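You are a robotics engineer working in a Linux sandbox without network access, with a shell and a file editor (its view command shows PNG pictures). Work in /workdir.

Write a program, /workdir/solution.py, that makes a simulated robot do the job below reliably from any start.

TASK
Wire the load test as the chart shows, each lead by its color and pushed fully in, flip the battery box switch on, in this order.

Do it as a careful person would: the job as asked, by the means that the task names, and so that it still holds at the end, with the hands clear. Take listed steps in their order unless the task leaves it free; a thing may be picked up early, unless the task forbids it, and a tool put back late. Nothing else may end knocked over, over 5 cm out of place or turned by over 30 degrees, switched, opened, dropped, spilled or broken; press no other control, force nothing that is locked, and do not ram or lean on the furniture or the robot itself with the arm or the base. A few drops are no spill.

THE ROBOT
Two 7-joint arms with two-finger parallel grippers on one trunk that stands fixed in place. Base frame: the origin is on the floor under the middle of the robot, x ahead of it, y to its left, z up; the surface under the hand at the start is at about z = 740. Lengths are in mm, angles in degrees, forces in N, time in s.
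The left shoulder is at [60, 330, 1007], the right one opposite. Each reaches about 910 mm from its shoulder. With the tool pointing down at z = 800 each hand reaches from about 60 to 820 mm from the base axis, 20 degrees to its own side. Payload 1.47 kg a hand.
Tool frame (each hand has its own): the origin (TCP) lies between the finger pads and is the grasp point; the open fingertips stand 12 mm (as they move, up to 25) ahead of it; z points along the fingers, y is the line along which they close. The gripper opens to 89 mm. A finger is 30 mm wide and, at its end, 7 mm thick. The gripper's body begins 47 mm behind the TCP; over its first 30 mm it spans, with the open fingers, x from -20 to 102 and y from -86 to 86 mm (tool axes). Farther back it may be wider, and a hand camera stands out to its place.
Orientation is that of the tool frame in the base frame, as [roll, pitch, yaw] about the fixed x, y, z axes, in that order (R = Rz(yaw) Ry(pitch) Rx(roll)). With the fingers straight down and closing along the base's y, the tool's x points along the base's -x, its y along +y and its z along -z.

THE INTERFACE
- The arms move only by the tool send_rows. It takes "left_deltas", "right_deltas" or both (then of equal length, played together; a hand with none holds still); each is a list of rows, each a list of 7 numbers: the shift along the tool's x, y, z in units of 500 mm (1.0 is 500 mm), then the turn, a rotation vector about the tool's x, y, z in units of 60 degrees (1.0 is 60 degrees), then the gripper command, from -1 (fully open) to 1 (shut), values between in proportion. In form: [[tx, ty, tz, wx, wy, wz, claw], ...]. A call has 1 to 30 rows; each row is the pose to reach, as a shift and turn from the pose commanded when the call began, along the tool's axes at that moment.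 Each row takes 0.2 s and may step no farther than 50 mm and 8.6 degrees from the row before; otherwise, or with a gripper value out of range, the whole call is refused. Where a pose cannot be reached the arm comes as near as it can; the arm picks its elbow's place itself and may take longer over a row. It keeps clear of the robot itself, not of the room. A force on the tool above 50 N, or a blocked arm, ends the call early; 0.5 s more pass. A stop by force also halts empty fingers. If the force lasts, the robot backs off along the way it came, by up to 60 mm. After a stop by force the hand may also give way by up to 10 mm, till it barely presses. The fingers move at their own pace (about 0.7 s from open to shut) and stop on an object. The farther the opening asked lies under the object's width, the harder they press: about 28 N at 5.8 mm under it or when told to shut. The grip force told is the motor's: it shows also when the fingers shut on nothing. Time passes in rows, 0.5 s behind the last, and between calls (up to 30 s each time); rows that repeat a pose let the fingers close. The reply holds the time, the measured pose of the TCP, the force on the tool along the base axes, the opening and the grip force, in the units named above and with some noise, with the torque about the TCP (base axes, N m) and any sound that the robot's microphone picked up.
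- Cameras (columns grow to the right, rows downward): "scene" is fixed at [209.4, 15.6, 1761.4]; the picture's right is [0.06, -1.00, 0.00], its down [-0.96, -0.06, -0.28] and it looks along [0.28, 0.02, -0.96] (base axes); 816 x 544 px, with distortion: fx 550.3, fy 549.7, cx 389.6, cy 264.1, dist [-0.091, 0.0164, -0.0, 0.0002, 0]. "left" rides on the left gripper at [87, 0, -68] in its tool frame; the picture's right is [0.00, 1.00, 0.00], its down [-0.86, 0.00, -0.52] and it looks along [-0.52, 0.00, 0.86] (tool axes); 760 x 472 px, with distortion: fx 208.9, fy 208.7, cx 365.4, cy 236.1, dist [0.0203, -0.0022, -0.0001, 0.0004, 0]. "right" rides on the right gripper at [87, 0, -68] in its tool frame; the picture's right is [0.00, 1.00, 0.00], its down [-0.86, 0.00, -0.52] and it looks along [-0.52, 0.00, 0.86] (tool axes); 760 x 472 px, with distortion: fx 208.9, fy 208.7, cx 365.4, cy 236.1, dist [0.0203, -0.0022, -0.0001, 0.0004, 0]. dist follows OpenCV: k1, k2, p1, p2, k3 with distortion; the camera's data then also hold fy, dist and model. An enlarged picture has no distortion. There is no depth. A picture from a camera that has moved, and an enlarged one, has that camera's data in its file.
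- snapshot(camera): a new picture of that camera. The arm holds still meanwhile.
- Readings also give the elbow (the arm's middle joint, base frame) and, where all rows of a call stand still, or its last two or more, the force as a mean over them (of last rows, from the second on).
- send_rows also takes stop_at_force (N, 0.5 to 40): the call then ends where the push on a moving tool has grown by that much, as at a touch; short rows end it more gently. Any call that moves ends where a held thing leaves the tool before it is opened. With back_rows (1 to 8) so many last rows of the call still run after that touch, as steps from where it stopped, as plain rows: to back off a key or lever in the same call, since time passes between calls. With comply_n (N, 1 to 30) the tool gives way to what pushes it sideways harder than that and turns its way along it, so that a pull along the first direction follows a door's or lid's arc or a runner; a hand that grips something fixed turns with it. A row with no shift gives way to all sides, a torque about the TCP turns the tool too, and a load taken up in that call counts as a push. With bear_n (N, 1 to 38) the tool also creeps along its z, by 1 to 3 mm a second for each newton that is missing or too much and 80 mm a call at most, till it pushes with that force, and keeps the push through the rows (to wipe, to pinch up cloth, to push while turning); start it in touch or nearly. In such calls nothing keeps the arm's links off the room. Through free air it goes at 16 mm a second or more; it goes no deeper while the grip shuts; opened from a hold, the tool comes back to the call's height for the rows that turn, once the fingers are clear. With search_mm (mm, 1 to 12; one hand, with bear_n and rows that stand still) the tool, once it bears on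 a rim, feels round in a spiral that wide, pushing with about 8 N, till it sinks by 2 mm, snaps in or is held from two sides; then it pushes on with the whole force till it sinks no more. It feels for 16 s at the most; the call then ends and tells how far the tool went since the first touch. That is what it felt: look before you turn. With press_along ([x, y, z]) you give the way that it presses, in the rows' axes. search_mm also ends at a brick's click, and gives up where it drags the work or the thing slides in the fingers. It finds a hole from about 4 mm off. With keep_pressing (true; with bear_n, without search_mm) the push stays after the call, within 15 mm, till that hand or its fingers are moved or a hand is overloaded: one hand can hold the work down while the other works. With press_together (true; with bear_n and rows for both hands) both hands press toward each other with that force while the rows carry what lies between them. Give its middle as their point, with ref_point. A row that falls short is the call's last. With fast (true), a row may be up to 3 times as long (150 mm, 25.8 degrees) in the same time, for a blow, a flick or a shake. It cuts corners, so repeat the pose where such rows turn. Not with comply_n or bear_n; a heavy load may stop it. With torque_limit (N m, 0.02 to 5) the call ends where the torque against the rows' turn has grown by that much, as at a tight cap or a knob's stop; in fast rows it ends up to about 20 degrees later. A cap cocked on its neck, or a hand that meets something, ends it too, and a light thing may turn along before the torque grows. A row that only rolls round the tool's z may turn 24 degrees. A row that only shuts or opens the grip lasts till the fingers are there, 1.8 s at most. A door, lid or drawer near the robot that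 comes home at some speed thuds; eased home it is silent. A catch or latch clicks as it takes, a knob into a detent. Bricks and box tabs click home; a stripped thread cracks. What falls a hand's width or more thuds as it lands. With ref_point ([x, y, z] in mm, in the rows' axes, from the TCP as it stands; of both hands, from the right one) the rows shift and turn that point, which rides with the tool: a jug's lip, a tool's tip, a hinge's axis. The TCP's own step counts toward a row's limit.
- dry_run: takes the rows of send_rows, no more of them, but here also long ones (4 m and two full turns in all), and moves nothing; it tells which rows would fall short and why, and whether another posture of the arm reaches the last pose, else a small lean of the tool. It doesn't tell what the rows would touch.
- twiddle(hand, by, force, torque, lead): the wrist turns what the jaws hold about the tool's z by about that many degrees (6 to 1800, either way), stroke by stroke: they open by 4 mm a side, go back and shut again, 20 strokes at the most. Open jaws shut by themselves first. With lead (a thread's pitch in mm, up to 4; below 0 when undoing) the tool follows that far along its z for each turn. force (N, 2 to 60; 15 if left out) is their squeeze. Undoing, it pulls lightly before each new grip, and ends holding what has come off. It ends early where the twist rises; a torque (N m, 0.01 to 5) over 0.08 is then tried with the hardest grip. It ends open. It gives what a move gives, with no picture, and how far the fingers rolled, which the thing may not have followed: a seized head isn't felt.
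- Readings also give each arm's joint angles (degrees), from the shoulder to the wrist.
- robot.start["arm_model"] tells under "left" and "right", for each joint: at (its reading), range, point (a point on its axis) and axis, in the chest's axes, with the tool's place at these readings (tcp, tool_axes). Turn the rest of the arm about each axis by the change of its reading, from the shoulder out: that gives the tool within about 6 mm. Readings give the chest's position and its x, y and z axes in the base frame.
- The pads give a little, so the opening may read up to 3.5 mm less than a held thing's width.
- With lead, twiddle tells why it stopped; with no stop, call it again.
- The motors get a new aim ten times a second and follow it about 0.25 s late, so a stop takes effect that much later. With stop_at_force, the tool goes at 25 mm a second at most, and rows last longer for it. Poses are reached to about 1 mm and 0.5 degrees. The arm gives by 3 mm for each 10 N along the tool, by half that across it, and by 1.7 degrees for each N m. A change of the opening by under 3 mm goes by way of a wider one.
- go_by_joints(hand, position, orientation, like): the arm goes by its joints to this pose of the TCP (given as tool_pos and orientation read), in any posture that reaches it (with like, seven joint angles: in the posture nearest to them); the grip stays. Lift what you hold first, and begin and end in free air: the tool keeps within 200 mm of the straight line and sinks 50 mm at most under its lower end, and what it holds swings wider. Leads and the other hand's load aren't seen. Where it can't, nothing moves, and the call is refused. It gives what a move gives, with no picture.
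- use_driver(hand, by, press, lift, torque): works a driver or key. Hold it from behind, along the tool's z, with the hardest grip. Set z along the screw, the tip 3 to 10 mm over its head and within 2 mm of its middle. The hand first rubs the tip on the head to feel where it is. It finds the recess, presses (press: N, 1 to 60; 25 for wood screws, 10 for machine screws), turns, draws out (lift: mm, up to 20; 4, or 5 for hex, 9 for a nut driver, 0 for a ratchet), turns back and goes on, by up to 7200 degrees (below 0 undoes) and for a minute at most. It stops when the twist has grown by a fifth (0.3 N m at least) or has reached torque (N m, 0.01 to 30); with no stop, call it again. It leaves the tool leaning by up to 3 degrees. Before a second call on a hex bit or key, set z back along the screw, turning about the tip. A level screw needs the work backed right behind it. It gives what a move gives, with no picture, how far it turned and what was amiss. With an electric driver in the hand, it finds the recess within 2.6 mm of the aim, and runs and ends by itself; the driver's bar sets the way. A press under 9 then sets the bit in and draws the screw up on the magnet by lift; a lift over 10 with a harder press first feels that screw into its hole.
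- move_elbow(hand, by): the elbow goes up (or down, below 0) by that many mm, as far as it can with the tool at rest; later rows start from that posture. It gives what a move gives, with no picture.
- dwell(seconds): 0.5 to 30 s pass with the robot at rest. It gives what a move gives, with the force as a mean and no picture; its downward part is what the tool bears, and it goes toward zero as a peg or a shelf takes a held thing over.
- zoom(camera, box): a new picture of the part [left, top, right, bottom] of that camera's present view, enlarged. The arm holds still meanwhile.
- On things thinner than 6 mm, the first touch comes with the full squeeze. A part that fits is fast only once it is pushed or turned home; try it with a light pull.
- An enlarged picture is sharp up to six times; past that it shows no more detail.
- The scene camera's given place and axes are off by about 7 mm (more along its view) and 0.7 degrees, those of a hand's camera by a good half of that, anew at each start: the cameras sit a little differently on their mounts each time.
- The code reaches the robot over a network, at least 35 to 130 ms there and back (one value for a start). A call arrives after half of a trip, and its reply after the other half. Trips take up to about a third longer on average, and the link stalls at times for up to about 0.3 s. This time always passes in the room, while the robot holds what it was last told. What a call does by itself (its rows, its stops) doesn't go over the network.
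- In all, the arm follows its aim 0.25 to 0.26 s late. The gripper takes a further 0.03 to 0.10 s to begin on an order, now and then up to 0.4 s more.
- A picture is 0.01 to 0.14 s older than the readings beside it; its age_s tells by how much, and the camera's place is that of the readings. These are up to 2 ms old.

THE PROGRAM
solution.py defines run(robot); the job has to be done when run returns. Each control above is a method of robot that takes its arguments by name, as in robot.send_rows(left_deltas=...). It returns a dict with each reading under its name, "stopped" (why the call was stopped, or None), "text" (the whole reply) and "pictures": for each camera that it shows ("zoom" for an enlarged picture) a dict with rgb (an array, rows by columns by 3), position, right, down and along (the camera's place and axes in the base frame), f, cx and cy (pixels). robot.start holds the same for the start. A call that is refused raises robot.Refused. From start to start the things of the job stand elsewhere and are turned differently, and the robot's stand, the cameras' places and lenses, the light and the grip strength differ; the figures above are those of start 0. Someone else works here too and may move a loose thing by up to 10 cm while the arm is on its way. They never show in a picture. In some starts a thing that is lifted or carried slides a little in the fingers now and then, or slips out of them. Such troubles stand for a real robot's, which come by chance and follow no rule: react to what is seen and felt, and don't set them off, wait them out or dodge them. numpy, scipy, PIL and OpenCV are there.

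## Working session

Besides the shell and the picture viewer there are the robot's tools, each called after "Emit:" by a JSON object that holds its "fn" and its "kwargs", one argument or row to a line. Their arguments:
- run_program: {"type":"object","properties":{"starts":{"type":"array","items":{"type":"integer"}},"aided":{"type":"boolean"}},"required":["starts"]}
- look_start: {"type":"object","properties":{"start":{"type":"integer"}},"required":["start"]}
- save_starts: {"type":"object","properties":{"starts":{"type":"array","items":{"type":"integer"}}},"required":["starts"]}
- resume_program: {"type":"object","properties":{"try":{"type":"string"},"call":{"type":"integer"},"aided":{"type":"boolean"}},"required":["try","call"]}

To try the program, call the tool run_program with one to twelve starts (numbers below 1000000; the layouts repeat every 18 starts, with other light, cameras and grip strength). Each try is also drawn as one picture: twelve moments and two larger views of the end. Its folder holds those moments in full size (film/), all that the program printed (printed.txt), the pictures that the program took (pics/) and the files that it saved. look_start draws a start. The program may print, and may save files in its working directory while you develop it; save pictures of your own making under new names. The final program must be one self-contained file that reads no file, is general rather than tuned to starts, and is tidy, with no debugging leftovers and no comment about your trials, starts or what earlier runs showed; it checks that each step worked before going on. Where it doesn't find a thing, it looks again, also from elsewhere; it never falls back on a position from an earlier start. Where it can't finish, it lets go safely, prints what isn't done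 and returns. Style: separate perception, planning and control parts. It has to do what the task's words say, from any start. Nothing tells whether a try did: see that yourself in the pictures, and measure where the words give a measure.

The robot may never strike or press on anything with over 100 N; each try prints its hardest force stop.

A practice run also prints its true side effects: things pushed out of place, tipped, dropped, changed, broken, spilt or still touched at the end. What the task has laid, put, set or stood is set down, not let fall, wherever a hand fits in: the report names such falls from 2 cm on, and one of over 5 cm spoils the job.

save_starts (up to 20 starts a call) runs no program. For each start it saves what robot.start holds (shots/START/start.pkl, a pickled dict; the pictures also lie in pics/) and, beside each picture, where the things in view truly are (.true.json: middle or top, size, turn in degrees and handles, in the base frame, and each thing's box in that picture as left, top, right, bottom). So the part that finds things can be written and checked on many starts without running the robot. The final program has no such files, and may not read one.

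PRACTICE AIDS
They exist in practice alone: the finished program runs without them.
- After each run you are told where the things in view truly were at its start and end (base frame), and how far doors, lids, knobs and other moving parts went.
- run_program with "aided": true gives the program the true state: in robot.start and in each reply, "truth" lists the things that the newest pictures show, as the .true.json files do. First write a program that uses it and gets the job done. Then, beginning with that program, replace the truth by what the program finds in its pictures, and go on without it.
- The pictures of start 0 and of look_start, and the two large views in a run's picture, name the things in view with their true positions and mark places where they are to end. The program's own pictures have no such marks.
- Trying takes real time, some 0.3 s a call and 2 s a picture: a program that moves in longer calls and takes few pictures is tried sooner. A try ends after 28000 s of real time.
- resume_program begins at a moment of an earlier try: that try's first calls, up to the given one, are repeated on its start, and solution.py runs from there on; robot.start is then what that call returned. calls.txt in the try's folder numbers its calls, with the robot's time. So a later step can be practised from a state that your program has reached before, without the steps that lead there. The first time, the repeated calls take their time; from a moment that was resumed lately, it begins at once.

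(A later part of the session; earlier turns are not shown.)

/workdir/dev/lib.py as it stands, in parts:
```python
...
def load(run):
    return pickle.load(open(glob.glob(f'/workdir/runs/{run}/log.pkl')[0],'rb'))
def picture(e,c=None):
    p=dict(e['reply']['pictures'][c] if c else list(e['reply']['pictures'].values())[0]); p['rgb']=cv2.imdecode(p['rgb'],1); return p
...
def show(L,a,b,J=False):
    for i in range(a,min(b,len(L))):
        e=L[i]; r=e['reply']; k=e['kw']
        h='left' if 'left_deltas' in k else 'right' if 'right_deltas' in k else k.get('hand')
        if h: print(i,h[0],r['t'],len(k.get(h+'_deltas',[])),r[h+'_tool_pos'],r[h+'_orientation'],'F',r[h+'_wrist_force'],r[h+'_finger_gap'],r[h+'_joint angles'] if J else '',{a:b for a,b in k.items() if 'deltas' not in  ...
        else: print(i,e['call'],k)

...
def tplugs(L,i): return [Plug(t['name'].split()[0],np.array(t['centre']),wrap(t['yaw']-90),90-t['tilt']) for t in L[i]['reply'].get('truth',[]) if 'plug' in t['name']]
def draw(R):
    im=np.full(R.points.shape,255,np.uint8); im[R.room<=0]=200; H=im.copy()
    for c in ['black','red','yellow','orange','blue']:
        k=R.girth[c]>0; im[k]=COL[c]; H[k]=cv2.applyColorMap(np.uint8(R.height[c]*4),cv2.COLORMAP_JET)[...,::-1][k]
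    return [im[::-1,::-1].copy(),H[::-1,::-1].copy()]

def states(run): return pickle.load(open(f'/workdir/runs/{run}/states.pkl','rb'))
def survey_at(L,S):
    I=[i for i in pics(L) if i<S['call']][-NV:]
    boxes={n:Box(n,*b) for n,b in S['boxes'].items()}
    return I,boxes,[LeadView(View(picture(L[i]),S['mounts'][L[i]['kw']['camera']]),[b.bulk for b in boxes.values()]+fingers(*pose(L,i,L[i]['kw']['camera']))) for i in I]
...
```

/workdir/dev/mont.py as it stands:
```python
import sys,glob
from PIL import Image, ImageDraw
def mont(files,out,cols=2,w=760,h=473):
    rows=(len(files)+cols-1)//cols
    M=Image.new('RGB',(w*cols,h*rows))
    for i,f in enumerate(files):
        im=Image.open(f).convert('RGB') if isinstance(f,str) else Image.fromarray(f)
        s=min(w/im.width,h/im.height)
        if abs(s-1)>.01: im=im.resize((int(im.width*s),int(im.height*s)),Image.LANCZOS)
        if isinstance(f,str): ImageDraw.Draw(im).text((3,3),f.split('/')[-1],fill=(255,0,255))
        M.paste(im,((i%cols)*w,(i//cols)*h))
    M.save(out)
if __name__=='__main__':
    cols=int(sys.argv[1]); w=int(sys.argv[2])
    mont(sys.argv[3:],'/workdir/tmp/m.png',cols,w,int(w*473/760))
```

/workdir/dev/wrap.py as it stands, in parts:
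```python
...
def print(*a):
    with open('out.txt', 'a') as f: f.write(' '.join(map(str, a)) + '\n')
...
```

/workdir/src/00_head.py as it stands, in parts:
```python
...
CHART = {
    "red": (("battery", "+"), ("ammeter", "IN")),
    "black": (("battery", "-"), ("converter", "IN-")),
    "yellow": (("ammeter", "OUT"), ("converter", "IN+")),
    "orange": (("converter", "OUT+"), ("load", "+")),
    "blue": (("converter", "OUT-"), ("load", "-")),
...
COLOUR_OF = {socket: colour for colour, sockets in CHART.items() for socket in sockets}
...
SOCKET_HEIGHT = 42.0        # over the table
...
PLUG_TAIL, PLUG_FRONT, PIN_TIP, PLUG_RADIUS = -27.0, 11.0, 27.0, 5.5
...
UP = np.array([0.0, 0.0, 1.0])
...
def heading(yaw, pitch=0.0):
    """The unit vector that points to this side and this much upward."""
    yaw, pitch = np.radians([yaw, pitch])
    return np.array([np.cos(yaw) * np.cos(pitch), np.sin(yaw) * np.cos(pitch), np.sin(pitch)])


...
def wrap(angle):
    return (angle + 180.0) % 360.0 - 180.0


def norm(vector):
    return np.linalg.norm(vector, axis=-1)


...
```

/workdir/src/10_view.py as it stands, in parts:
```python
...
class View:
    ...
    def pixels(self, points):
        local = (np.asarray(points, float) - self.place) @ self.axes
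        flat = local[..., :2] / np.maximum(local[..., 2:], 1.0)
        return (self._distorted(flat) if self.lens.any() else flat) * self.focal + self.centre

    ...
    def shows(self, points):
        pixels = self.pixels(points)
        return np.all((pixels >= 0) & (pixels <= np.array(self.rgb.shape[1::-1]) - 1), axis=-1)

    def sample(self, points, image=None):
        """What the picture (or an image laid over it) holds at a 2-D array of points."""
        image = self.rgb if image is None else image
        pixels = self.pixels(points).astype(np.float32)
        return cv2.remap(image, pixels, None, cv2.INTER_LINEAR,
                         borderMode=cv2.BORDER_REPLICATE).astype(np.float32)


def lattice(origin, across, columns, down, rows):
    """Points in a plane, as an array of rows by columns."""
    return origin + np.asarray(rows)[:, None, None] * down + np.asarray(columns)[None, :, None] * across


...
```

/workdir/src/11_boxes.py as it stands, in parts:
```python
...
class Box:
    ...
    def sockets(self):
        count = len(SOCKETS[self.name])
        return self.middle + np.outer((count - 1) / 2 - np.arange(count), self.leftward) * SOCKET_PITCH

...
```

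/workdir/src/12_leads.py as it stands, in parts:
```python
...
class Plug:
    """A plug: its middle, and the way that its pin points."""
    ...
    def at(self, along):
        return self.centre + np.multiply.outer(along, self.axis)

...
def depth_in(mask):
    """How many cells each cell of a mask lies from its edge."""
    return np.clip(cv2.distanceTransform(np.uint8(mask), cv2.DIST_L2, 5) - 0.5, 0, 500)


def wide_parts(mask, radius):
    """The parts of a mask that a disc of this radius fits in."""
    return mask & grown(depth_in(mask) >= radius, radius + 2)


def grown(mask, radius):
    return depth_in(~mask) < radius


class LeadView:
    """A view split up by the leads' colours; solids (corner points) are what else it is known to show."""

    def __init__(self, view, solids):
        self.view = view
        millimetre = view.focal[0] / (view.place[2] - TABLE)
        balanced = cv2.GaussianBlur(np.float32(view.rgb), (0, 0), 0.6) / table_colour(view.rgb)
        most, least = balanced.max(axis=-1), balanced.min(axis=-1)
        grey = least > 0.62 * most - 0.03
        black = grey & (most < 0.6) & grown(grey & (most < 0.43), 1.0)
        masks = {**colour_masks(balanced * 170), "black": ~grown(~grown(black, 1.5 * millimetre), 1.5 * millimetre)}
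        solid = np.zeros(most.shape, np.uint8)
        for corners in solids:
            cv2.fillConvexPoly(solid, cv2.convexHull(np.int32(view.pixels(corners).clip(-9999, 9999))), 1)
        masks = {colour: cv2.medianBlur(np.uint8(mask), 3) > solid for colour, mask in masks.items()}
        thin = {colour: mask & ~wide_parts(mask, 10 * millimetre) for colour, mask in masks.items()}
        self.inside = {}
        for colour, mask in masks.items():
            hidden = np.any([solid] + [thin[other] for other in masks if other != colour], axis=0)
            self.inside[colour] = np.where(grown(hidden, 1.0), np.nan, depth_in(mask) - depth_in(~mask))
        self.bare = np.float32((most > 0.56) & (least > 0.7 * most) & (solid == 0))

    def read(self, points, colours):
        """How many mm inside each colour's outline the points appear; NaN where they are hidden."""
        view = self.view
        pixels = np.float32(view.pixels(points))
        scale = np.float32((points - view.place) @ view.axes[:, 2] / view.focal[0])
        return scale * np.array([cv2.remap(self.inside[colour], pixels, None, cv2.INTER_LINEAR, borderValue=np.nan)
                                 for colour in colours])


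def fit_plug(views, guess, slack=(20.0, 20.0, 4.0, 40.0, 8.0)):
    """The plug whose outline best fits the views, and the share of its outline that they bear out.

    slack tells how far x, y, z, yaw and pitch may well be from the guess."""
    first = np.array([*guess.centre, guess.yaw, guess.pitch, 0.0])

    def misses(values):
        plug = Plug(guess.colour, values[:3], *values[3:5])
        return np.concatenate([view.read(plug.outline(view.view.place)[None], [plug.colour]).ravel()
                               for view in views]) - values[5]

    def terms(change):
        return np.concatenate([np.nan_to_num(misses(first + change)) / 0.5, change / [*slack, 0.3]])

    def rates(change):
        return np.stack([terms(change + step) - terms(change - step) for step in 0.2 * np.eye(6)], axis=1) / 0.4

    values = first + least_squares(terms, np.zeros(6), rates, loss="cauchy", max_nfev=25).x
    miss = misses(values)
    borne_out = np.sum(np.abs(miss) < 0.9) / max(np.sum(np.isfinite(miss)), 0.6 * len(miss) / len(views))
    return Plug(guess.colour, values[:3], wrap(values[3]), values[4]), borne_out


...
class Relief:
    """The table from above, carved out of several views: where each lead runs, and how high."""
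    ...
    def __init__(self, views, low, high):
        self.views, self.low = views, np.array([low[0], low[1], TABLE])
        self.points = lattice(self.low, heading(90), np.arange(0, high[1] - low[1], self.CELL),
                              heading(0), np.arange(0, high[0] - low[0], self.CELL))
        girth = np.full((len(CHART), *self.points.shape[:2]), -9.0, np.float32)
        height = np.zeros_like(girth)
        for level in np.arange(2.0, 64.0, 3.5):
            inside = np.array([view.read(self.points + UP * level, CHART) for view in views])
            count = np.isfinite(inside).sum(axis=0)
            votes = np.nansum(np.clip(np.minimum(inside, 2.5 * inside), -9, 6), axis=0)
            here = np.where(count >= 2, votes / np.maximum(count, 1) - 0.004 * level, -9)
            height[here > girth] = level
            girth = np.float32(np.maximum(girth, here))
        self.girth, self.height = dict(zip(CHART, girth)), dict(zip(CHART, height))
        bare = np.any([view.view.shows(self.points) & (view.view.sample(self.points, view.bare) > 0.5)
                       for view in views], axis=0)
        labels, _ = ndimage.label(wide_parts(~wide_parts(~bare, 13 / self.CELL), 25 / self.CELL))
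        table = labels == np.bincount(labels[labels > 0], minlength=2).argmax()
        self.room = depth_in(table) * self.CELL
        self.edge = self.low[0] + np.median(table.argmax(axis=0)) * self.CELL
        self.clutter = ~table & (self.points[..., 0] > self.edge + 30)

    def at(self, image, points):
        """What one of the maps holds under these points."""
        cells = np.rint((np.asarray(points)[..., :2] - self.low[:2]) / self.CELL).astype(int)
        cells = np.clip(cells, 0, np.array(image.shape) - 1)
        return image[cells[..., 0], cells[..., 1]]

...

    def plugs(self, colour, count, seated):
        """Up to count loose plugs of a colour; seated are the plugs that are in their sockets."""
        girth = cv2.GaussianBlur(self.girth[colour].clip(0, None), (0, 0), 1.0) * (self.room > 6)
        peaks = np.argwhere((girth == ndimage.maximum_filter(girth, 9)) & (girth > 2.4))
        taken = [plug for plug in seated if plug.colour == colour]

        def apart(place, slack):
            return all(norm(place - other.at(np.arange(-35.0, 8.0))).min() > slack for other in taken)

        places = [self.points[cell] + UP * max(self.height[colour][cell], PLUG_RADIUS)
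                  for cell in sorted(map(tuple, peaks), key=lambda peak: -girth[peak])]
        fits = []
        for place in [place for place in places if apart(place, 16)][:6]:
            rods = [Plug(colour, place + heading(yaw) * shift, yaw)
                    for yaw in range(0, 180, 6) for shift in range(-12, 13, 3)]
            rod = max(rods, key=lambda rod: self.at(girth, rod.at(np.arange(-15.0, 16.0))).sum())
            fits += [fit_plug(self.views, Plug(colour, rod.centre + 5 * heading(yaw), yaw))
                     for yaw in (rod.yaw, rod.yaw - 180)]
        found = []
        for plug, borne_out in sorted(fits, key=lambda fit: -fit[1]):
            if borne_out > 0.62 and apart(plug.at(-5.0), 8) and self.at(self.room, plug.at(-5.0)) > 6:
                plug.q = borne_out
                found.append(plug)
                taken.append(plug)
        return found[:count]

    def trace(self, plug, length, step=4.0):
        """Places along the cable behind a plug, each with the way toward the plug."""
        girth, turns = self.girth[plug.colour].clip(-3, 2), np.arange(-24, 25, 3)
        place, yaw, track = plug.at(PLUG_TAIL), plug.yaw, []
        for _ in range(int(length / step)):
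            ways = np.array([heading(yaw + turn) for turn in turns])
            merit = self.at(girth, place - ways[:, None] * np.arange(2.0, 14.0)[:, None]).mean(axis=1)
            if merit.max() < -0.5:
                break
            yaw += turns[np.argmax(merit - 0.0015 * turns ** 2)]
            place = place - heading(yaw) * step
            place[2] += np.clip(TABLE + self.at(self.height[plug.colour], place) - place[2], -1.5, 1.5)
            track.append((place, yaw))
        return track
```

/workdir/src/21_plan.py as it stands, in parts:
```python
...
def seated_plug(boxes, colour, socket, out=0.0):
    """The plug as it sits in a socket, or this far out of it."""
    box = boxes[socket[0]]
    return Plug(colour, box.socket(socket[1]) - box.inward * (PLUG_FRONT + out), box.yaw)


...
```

View /workdir/tmp/m.png

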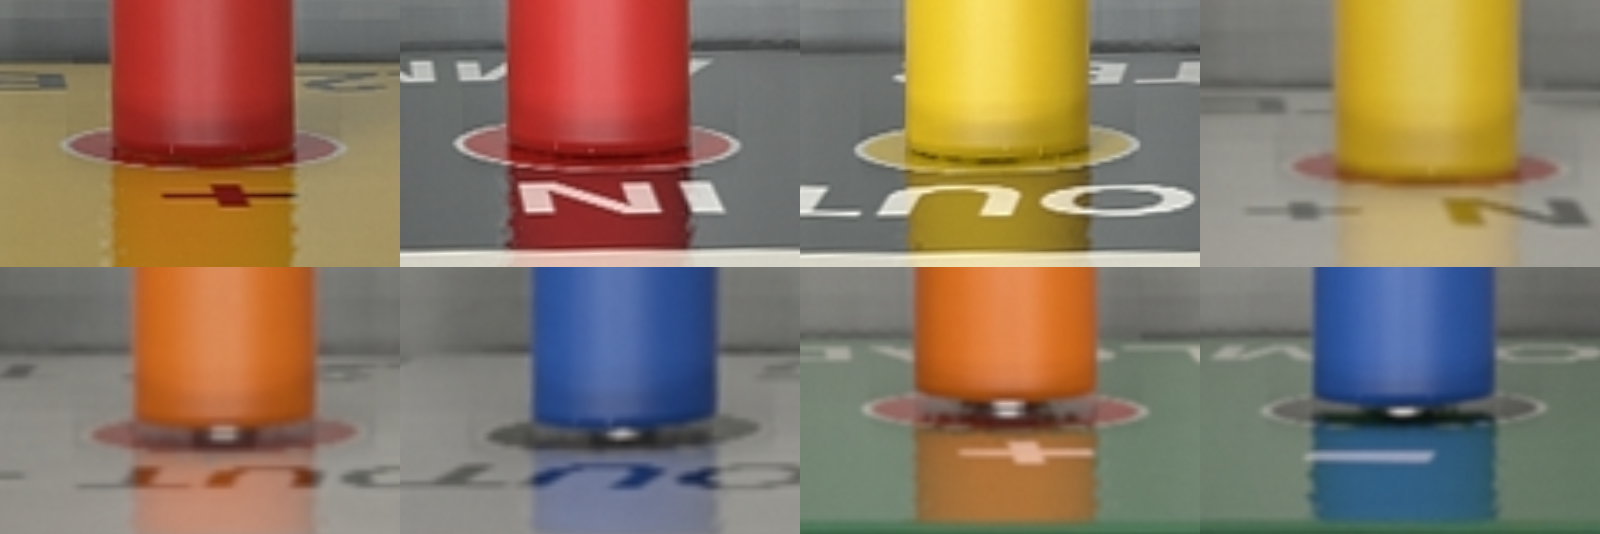

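```bash
cd /workdir && grep -n -B3 -A10 'bear_n' dev/e5.py | cut -c1-260 | head -40; python - <<'E'
exec(open('dev/lib.py').read())
for run in ['006_start9','007_start18']:
    L=load(run)
    I=[i for i,e in enumerate(L) if 'bear_n' in e['kw']]
    for i in I[:3]: show(L,i-1,i+2); print()
L=load('009_start18')
I=[i for i,e in enumerate(L) if 'comply_n' in e['kw']]
show(L,I[0]-2,I[0]+4)
print([t for t in L[0]['reply']['truth'] if 'plug' not in t['name'] and 'lead' not in t['name']])
E
```

```text
62-            h.move(h.shifted(at(-3)[0]-h.pose[0]),stride=3)
63-            h.move(h.shifted(8*box.inward),stride=2,rest=2); rep('a')
64-            if (h.pose[0]+h.pose[1]@tip-s)@box.inward<2.2:
65:                h.move(rest=1,bear_n=10,search_mm=5,press_along=(B.T@box.inward).tolist()); rep('s')
66-            h.move(h.shifted(((at(23)[0]-h.aim[0])@box.inward)*box.inward),stride=2,rest=2,comply_n=3); rep('b'); own()
67-            h.move(opening=17); h.move(h.shifted(UP*25-8*box.inward),stride=10); own(); print('  ',truth(colour))
68-        except Setback as e:
69-            print('  setback',e); h.move(opening=17)
70-        h.move(h.shifted(np.array([-30,0,110])),park[h.name],stride=45)
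71-    survey(); robot.snapshot(camera='scene')
72-Y1=[('yellow','R',1),('yellow','L',0)]; Y2=[('yellow','L',0),('yellow','L',1)]; Y3=[('yellow','R',0),('yellow','L',1)]
73-K1=[('black','L',0),('black','R',1)]; K2=[('black','R',1),('black','R',0)]
74-R1=[('red','L',0),('red','R',1)]; R2=[('red','R',1),('red','R',0)]; R3=[('red','L',1),('red','R',0)]
75-B1=[('blue','R',1),('blue','L',0)]; B2=[('blue','L',0),('blue','L',1)]; O1=[('orange','L',0),('orange','R',1)]; O2=[('orange','R',1),('orange','R',0)]
156 l 159.6 1 [648.4, 220.7, 806.2] [-180.0, 7.9, 174.1] F [-0.2, 1.1, 0.8] 10.5  {} []
157 l 166.0 11 [662.1, 215.6, 806.6] [179.6, 4.6, 174.1] F [-1.8, 0.6, -1.2] 10.5  {'bear_n': 15, 'search_mm': 5} ['the left tool went since the first touch: [11.4, -4.4, 0.6]', 'stopped in row 11 (left hand): it sank and bears again, or is held from two sides; the commanded pose is now the measured one']
158 zoom {'camera': 'left', 'box': [301, 251, 427, 330]}

127 l 161.4 6 [561.4, 211.0, 803.6] [179.8, 7.5, 176.7] F [-9.7, 3.6, 3.2] 11.0  {} []
128 l 165.2 2 [572.8, 213.3, 804.9] [-179.7, 7.3, 176.2] F [-1.5, 0.2, 0.5] 11.0  {'bear_n': 10, 'search_mm': 5} ['the left tool went since the first touch: [11.7, 2.3, 1.2]', 'stopped in row 2 (left hand): it sank and bears again, or is held from two sides; the commanded pose is now the measured one']
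129 l 167.4 8 [577.2, 213.2, 804.6] [-179.6, 6.8, 175.9] F [-2.0, -2.7, -5.0] 11.0  {'comply_n': 3} ['heard: snap']

163 r 205.7 7 [573.5, 2.9, 803.4] [-179.7, 7.7, -179.8] F [-9.6, -4.7, 4.1] 10.8  {} []
164 r 208.3 2 [583.5, 0.5, 804.7] [178.9, 7.6, -178.4] F [-0.4, -0.2, -0.3] 10.8  {'bear_n': 10, 'search_mm': 5} ['the right tool went since the first touch: [10.0, -2.6, 1.2]', 'stopped in row 2 (right hand): it sank and bears again, or is held from two sides; the commanded pose is now the measured one']
165 r 210.4 8 [589.2, 0.9, 804.6] [178.8, 7.2, -178.1] F [-3.1, 3.2, -3.3] 10.8  {'comply_n': 3} ['heard: snap']

234 l 290.1 6 [572.5, 118.4, 801.5] [179.8, 7.3, -179.8] F [-8.6, 1.2, 2.3] 10.7  {} []
235 l 296.9 2 [585.6, 119.5, 804.5] [-177.8, 6.9, 178.6] F [0.3, -0.7, 0.2] 10.7  {'bear_n': 10, 'search_mm': 5} ['the left tool went since the first touch: [12.9, 1.3, 2.9]', 'stopped in row 2 (left hand): it sank and bears again, or is held from two sides; the commanded pose is now the measured one']
236 l 298.9 7 [589.2, 119.5, 804.2] [-177.7, 6.5, 178.4] F [-1.8, -1.0, -2.5] 10.7  {'comply_n': 3} ['heard: snap']

162 l 279.4 4 [560.2, 254.7, 803.4] [179.7, 8.1, 176.8] F [-0.5, -0.3, -0.1] 11.0  {} []
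163 l 281.1 6 [566.8, 253.2, 804.3] [179.7, 8.2, 176.8] F [-0.7, -0.2, 1.6] 11.0  {} []
164 l 283.7 10 [578.7, 252.7, 804.5] [179.7, 7.8, 176.8] F [-2.2, -0.7, -1.4] 11.0  {'comply_n': 3} ['heard: snap']
165 l 284.9 3 [578.7, 252.7, 804.5] [179.7, 7.7, 176.7] F [-4.7, 0.7, -0.4] 11.0  {'comply_n': 3} []
166 l 286.1 3 [579.4, 252.8, 804.7] [179.7, 7.6, 176.7] F [-7.9, 0.4, 1.4] 11.0  {'comply_n': 3} []
167 l 287.5 1 [579.5, 252.7, 804.8] [179.7, 7.5, 176.7] F [0.2, -0.1, -0.8] 17.5  {} []
[{'name': 'battery box switch', 'centre': [624.0, 231.0, 827.0], 'handles': [[623.0, 223.0, 833.0]], 'moves': 'turns', 'axis': [1.0, -0.06, 0.0], 'pivot': [624.0, 230.0, 825.0], 'now': -12.0, 'shut_open': [-12.0, 12.0]}]
```

```bash
cd /workdir && tail -8 dev/e5.py | cut -c1-300; python - <<'E'
exec(open('dev/lib.py').read())
out=[]
for run in ['007_start1','007_start13','007_start16','007_start18']:
    L=load(run)
    i=[i for i,e in enumerate(L) if e['call']=='snapshot' and e['kw']['camera']=='scene']
    if i: out.append(picture(L[i[-1]])['rgb'][100:440,170:650].copy())
mont(out,'tmp/m.png',2,720,510)
E
```

```text
            print('  setback',e); h.move(opening=17)
        h.move(h.shifted(np.array([-30,0,110])),park[h.name],stride=45)
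    survey(); robot.snapshot(camera='scene')
Y1=[('yellow','R',1),('yellow','L',0)]; Y2=[('yellow','L',0),('yellow','L',1)]; Y3=[('yellow','R',0),('yellow','L',1)]
K1=[('black','L',0),('black','R',1)]; K2=[('black','R',1),('black','R',0)]
R1=[('red','L',0),('red','R',1)]; R2=[('red','R',1),('red','R',0)]; R3=[('red','L',1),('red','R',0)]
B1=[('blue','R',1),('blue','L',0)]; B2=[('blue','L',0),('blue','L',1)]; O1=[('orange','L',0),('orange','R',1)]; O2=[('orange','R',1),('orange','R',0)]
PLANS={624:Y1+K1+R1+O1+B1, 671:R1+K1+Y1+B1+O1, 663:K2+R2+Y2+O2+B2, 633:R3+Y3+K1+B1+O1}
```

View /workdir/tmp/m.png

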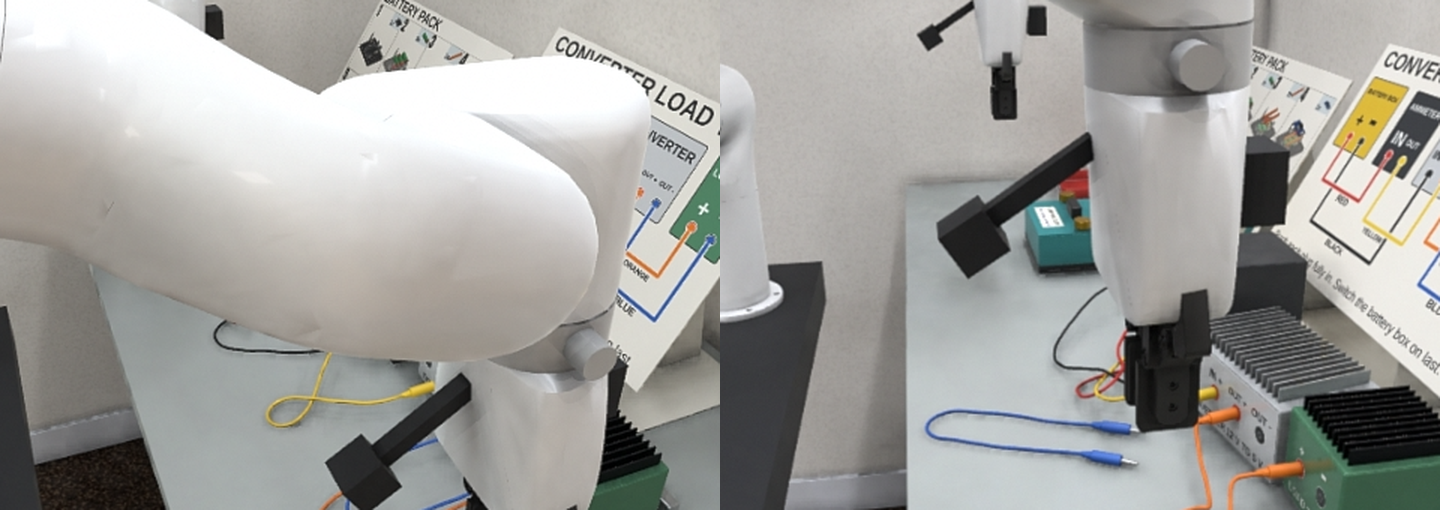

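```bash
cd /workdir && cp -r src tmp/src_009 && python - <<'E'
import re
s=open('src/12_leads.py').read()
s=s.replace('''def grown(mask, radius):
    return depth_in(~mask) < radius
''','''def grown(mask, radius):
    return depth_in(~mask) < radius


def largest_part(mask):
    labels, _ = ndimage.label(mask)
    return labels == np.bincount(labels[mask], minlength=2)[1:].argmax() + 1


def bulky_things(bare, millimetre):
    """The pixels that show neither the table nor something slim that lies on it."""
    rim = int(25 * millimetre)
    table = largest_part(~wide_parts(np.pad(~bare, rim, mode="edge"), 4.5 * millimetre))
    return grown(wide_parts(~table, 24 * millimetre), 12 * millimetre)[rim:-rim, rim:-rim] & ~table[rim:-rim, rim:-rim]
''')
a=s.index('        solid = np.zeros(most.shape'); b=s.index('    def read(self')
s=s[:a]+'''        solid = np.zeros(most.shape, np.uint8)
        for corners in solids:
            cv2.fillConvexPoly(solid, cv2.convexHull(np.int32(view.pixels(corners).clip(-9999, 9999))), 1)
        solid |= bulky_things((most > 0.56) & (least > 0.7 * most) & (solid == 0), millimetre)
        self.open = np.float32(solid == 0)
        masks = {colour: cv2.medianBlur(np.uint8(mask), 3) > solid for colour, mask in masks.items()}
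        self.inside = {}
        for colour, mask in masks.items():
            hidden = np.any([solid] + [masks[other] for other in masks if other != colour], axis=0)
            self.inside[colour] = np.where(grown(hidden, 1.0), np.nan, depth_in(mask) - depth_in(~mask))

'''+s[b:]
s=s.replace('''        return np.concatenate([np.nan_to_num(misses(first + change)) / 0.5, change / [*slack, 0.3]])''',
'''        miss = np.nan_to_num(misses(first + change))
        return np.concatenate([np.where(miss > 0, 1.2 * np.tanh(miss / 1.2), miss) / 0.5, change / [*slack, 0.3]])''')
s=s.replace('''    borne_out = np.sum(np.abs(miss) < 0.9) / max(np.sum(np.isfinite(miss)), 0.6 * len(miss) / len(views))
''','''    counted = np.sum(miss < 0.9) + 0.5 * np.sum(miss >= 0.9)     # more of the same colour may lie alongside
    borne_out = np.sum(np.abs(miss) < 0.9) / max(counted, 0.6 * len(miss) / len(views))
''')
a=s.index('        bare = np.any('); b=s.index('        self.room = ')
s=s[:a]+'''        seen = [view.view.shows(self.points) & (view.view.sample(self.points, view.open) > 0.5) for view in views]
        table = largest_part(wide_parts(np.sum(seen, axis=0) > 0, 25 / self.CELL))
'''+s[b:]
a=s.index('    def plugs(self'); b=s.index('    def trace(self')
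s=s[:a]+'''    def _plug_shapes(self, colour):
        """Places and turns in which a lead is as thick as a plug would be, the likeliest first."""
        girth, along = self.girth[colour], np.arange(-39.0, 16.0, 3.0)
        wanted = np.minimum(np.interp(along, (-28, -15), (2.0, PLUG_RADIUS)), PLUG_FRONT - along).clip(-1, None)
        cells = (girth > 3.0) & (self.room > 6) & (self.height[colour] < SOCKET_HEIGHT + 8)
        places = self.points[cells] + np.outer(self.height[colour][cells].clip(PLUG_RADIUS, None), UP)
        yaws = np.arange(-180, 180, 6)
        lines = np.array([np.outer(along + 3, heading(yaw)) for yaw in yaws])
        found = self.at(girth, places[:, None, None] + lines).clip(-1, None)
        likeness = np.exp(-((found - wanted) / 1.8) ** 2).mean(axis=-1)
        for cell, turn in sorted(np.argwhere(likeness > 0.45), key=lambda index: -likeness[tuple(index)]):
            yield Plug(colour, places[cell] + 3 * heading(yaws[turn]), yaws[turn])

    def plugs(self, colour, count, seated):
        """Up to count loose plugs of a colour; seated are the plugs that are in their sockets."""
        taken, guesses = [plug for plug in seated if plug.colour == colour], []

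        def apart(plug, slack):
            return all(norm(plug.at(-5.0) - other.at(np.arange(-35.0, 8.0))).min() > slack for other in taken)

        for guess in self._plug_shapes(colour):
            if all(norm(guess.centre - other.centre) > 8 or abs(wrap(guess.yaw - other.yaw)) > 25
                   for other in guesses) and apart(guess, 16):
                guesses.append(guess)
                if len(guesses) == 10:
                    break
        found = []
        for plug, borne_out in sorted((fit_plug(self.views, guess) for guess in guesses), key=lambda fit: -fit[1]):
            if borne_out > 0.62 and apart(plug, 8):
                plug.q = borne_out
                found.append(plug)
                taken.append(plug)
        return found[:count]

'''+s[b:]
open('src/12_leads.py','w').write(s)
E
cat > dev/evalp.py <<'E'
# perception against truth for the states of a run: evalp.py run [states]
exec(open('/workdir/dev/lib.py').read())
def relief_at(L,S):
    I,boxes,V=survey_at(L,S); c=S['centre']
    return I,boxes,Relief(V,c+[-380,-430,0],c+[40,460,0])
if __name__=='__main__':
    run=sys.argv[1]; L=load(run); SS=states(run); ims=[]
    for k in (map(int,sys.argv[2].split(',')) if len(sys.argv)>2 else range(len(SS))):
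        S=SS[k]; t=time.time(); I,boxes,R=relief_at(L,S); t1=time.time()-t
        seated=[seated_plug(boxes,COLOUR_OF[s],s) for s in S['wired']]
        T={tuple(p.centre):p for i in I for p in tplugs(L,i)}.values()
        T=[p for p in T if all(norm(p.centre-q.centre)>5 for q in seated)]
        F=[p for c in CHART if set(CHART[c])-S['wired'] for p in R.plugs(c,9,seated)]
        o=[]
        for p in F:
            q=min([q for q in T if q.colour==p.colour],key=lambda q:norm(q.centre-p.centre),default=None)
            e=norm(q.centre-p.centre) if q else 99
            o.append(f"{p.colour[:3]}{p.q:.2f}"+(f"!{e:.0f}/{wrap(p.yaw-q.yaw) if q else 0:.0f}" if e>3 or abs(wrap(p.yaw-q.yaw))>3 else ''))
        miss={q.colour for q in T if not any(p.colour==q.colour and norm(p.centre-q.centre)<6 for p in F)}
        print(k,' '.join(o),'MISS' if miss else '',miss or '',f'{t1:.1f}+{time.time()-t-t1:.1f}s',flush=True); ims.append(draw(R)[0])
    mont(ims[:12],'/workdir/tmp/m.png',3,594,280)
E
python dev/evalp.py 009_start18 0,2,5,6,9,12,13,14,15,16,17,21
```

```text
0 red0.92 red0.89 bla0.97 bla0.87 yel0.91 yel0.90 ora0.92 ora0.91 blu0.89 blu0.88   2.0+7.3s
2 red0.92 red0.89 bla0.90 bla0.85 yel0.84 yel0.82!3/0 ora0.94 ora0.92 blu0.89 blu0.87   2.0+7.2s
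5 red0.84 bla0.87 bla0.86 yel0.94 yel0.92 ora0.96 ora0.93 blu0.92 blu0.92   1.9+6.3s
6 bla0.96 bla0.88 yel0.95 yel0.93 ora0.92 ora0.87 blu0.83 blu0.82   1.9+5.5s
9 bla0.89 bla0.89 yel0.91 yel0.89 ora0.84 blu0.93 blu0.70   1.8+4.9s
12 bla0.92 bla0.86 yel0.96 yel0.93   1.8+2.8s
13 bla0.87 bla0.84 yel0.99   2.0+2.9s
14 bla0.65!22/169 yel0.89 MISS {'black'} 1.9+2.8s
15 yel0.96 MISS {'black'} 1.9+2.7s
16 bla0.66 bla0.63!2/3   1.8+1.5s
17 bla0.64 bla0.62   1.9+1.6s
21 bla0.69 MISS {'black'} 1.8+1.4s
```

```bash
cd /workdir && cat > tmp/a.py <<'E'
__name__='x'
exec(open('dev/evalp.py').read())
L=load('009_start18'); SS=states('009_start18')
out=[]
for k in (15,16):
    I,boxes,R=relief_at(L,SS[k])
    T=[p for p in tplugs(L,I[1]) if p.colour=='black']
    c=(T[0].centre+T[1].centre)/2
    G=lattice(c,-heading(90),np.arange(-50,50,.35),-heading(0),np.arange(-40,60,.35))
    for j in (0,1,2,4,5):
        v=R.views[j]
        im=np.uint8(v.view.sample(G)); ins=v.read(G,['black'])[0]
        im[np.abs(np.nan_to_num(ins,nan=9))<0.2]=(0,255,0)
        out.append(im)
    g=R.at(R.girth['black'],G); out.append(cv2.applyColorMap(np.uint8((g.clip(-2,10)+2)*21),cv2.COLORMAP_JET)[...,::-1].copy())
    for p in T:
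        f,q=fit_plug(R.views,p); print(k,f.centre-p.centre,f.yaw-p.yaw,q)
mont(out,'tmp/m.png',6,286,286)
E
python tmp/a.py
```

```text
15 [-1.56 -0.84  0.93] -1.3985682363785088 0.6036363636363636
15 [-0.88 -0.25  1.28] -0.43163895334453173 0.6615384615384615
16 [-0.95  0.48  0.36] 1.4874486951661936 0.6220472440944882
16 [-0.23  0.01  1.15] 0.2214513640522 0.6638297872340425
```

View /workdir/tmp/m.png

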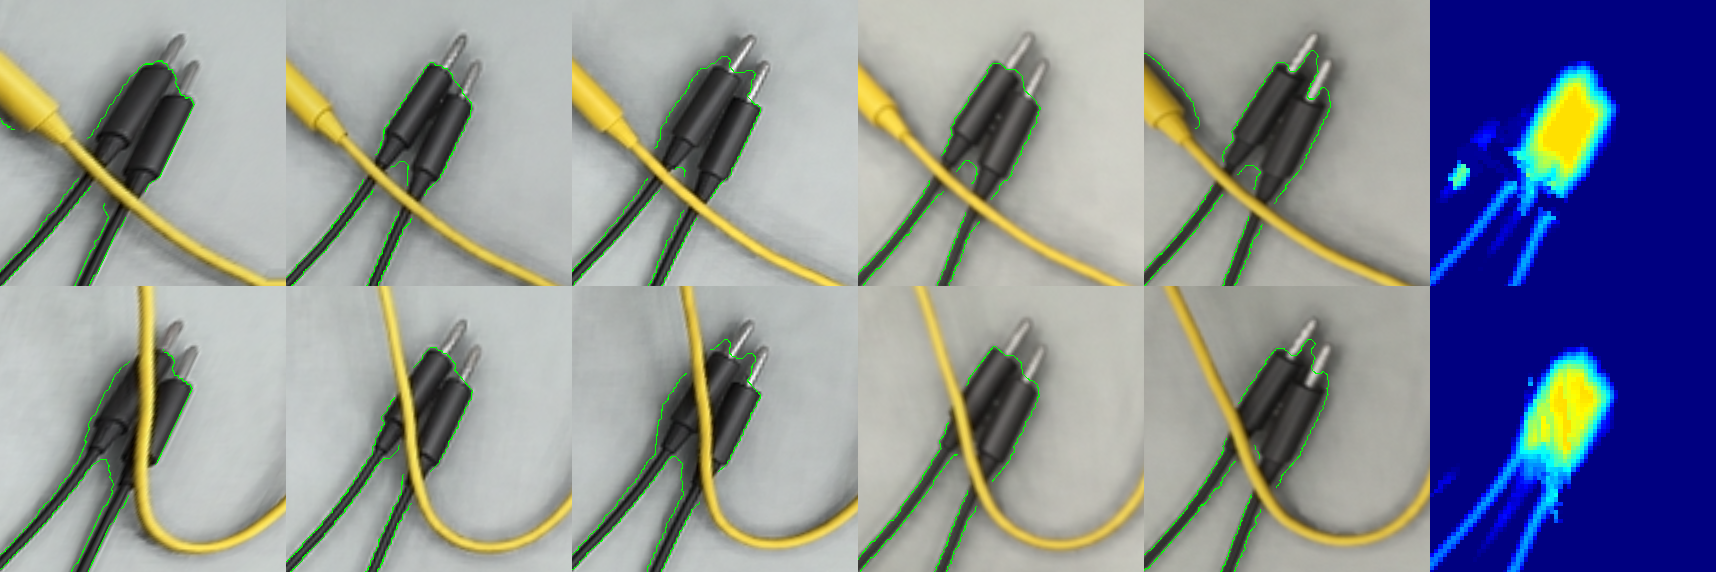

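```bash
cd /workdir && python - <<'E'
s=open('src/12_leads.py').read()
s=s.replace('2.5 * inside), -9, 6)','2.5 * inside), -9, 10)')
s=s.replace('''        found = self.at(girth, places[:, None, None] + lines).clip(-1, None)
        likeness = np.exp(-((found - wanted) / 1.8) ** 2).mean(axis=-1)''','''        excess = self.at(girth, places[:, None, None] + lines).clip(-1, None) - wanted
        likeness = np.exp(-(excess / np.where(excess > 0, 2.8, 1.6)) ** 2).mean(axis=-1)''')
a=s.index('    def plugs(self'); b=s.index('    def trace(self')
s=s[:a]+'''    def plugs(self, colour, count, seated):
        """Up to count loose plugs of a colour; seated are the plugs that are in their sockets."""
        def apart(plug, others, slack):
            return all(norm(plug.at(-5.0) - other.at(np.arange(-35.0, 8.0))).min() > slack
                       for other in others if other.colour == colour)

        guesses, fits, sure = [], [], []
        for guess in self._plug_shapes(colour):
            if len(guesses) == 14 or len(sure) == count:
                break
            if apart(guess, seated, 16) and apart(guess, sure, 8) and all(
                    norm(guess.centre - other.centre) > 5 or abs(wrap(guess.yaw - other.yaw)) > 25 for other in guesses):
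                guesses.append(guess)
                plug, borne_out = fit_plug(self.views, guess)
                fits.append((borne_out - 0.02 * (10 - len(self.trace(plug, 40))), plug))
                if fits[-1][0] > 0.8 and apart(plug, seated + sure, 8):
                    sure.append(plug)
        found = []
        for merit, plug in sorted(fits, key=lambda fit: -fit[0]):
            if merit > 0.55 and apart(plug, seated + found, 8):
                plug.q = merit
                found.append(plug)
        return found[:count]

'''+s[b:]
open('src/12_leads.py','w').write(s)
E
python dev/evalp.py 009_start18 0,2,5,6,9,12,13,14,15,16,17,21
```

```text
0 red0.92 red0.89 bla0.96 bla0.87 yel0.91 yel0.90 ora0.92 ora0.88 blu0.88 blu0.87   1.9+2.3s
2 red0.90 red0.88 bla0.90 bla0.84 yel0.88 yel0.85 ora0.93 ora0.90 blu0.87 blu0.87   1.8+2.7s
5 red0.83 bla0.86 bla0.81 yel0.93 yel0.92 ora0.96 ora0.93 blu0.92 blu0.92   1.8+2.2s
6 bla0.96 bla0.88 yel0.95 yel0.95 ora0.84 ora0.84 blu0.83 blu0.81   1.7+2.2s
9 bla0.89 bla0.89 yel0.88 yel0.85 ora0.84 blu0.92 blu0.84   1.8+1.8s
12 bla0.91 bla0.86 yel0.93 yel0.93   1.8+0.9s
13 bla0.68 bla0.67 yel0.99   1.7+2.5s
14 bla0.64 yel0.89 MISS {'black'} 1.8+2.3s
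15 bla0.66 bla0.61 yel0.96   1.7+2.6s
16 bla0.68!2/4 bla0.62   1.8+2.1s
17 bla0.64!3/1 bla0.61   1.8+2.0s
21 bla0.66 bla0.63!1/6   1.8+2.0s
```

```bash
cd /workdir && cat > tmp/a.py <<'E'
__name__='x'
exec(open('dev/evalp.py').read())
L=load('009_start18'); SS=states('009_start18')
out=[]
for k in (13,14):
    I,boxes,R=relief_at(L,SS[k])
    T=[p for p in tplugs(L,I[1]) if p.colour=='black']
    c=(T[0].centre+T[1].centre)/2
    G=lattice(c,-heading(90),np.arange(-75,75,.5),-heading(0),np.arange(-50,100,.5))
    for j in (0,1,2,4,5):
        v=R.views[j]
        im=np.uint8(v.view.sample(G)); ins=v.read(G,['black'])[0]
        im[np.abs(np.nan_to_num(ins,nan=9))<0.3]=(0,255,0); im[v.view.sample(G,v.open)<.5]//=np.uint8([1,3,1])
        out.append(im)
    g=R.at(R.girth['black'],G); out.append(cv2.applyColorMap(np.uint8((g.clip(-2,10)+2)*21),cv2.COLORMAP_JET)[...,::-1].copy())
    for p in T:
        f,q=fit_plug(R.views,p); print(k,f.centre-p.centre,f.yaw-p.yaw,q,len(R.trace(f,40)))
mont(out,'tmp/m.png',6,286,286)
E
python tmp/a.py
```

```text
13 [-1.07 -0.92 -0.23] -0.022173991416764238 0.8721311475409836 0
13 [-0.16 -0.43  0.16] 0.3743503718513068 0.8464163822525598 1
14 [-0.96 -0.23 -0.01] -0.8917265620559078 0.5187713310580204 10
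14 [-0.81  0.13  1.34] -0.01887084324559396 0.6141732283464567 10
```

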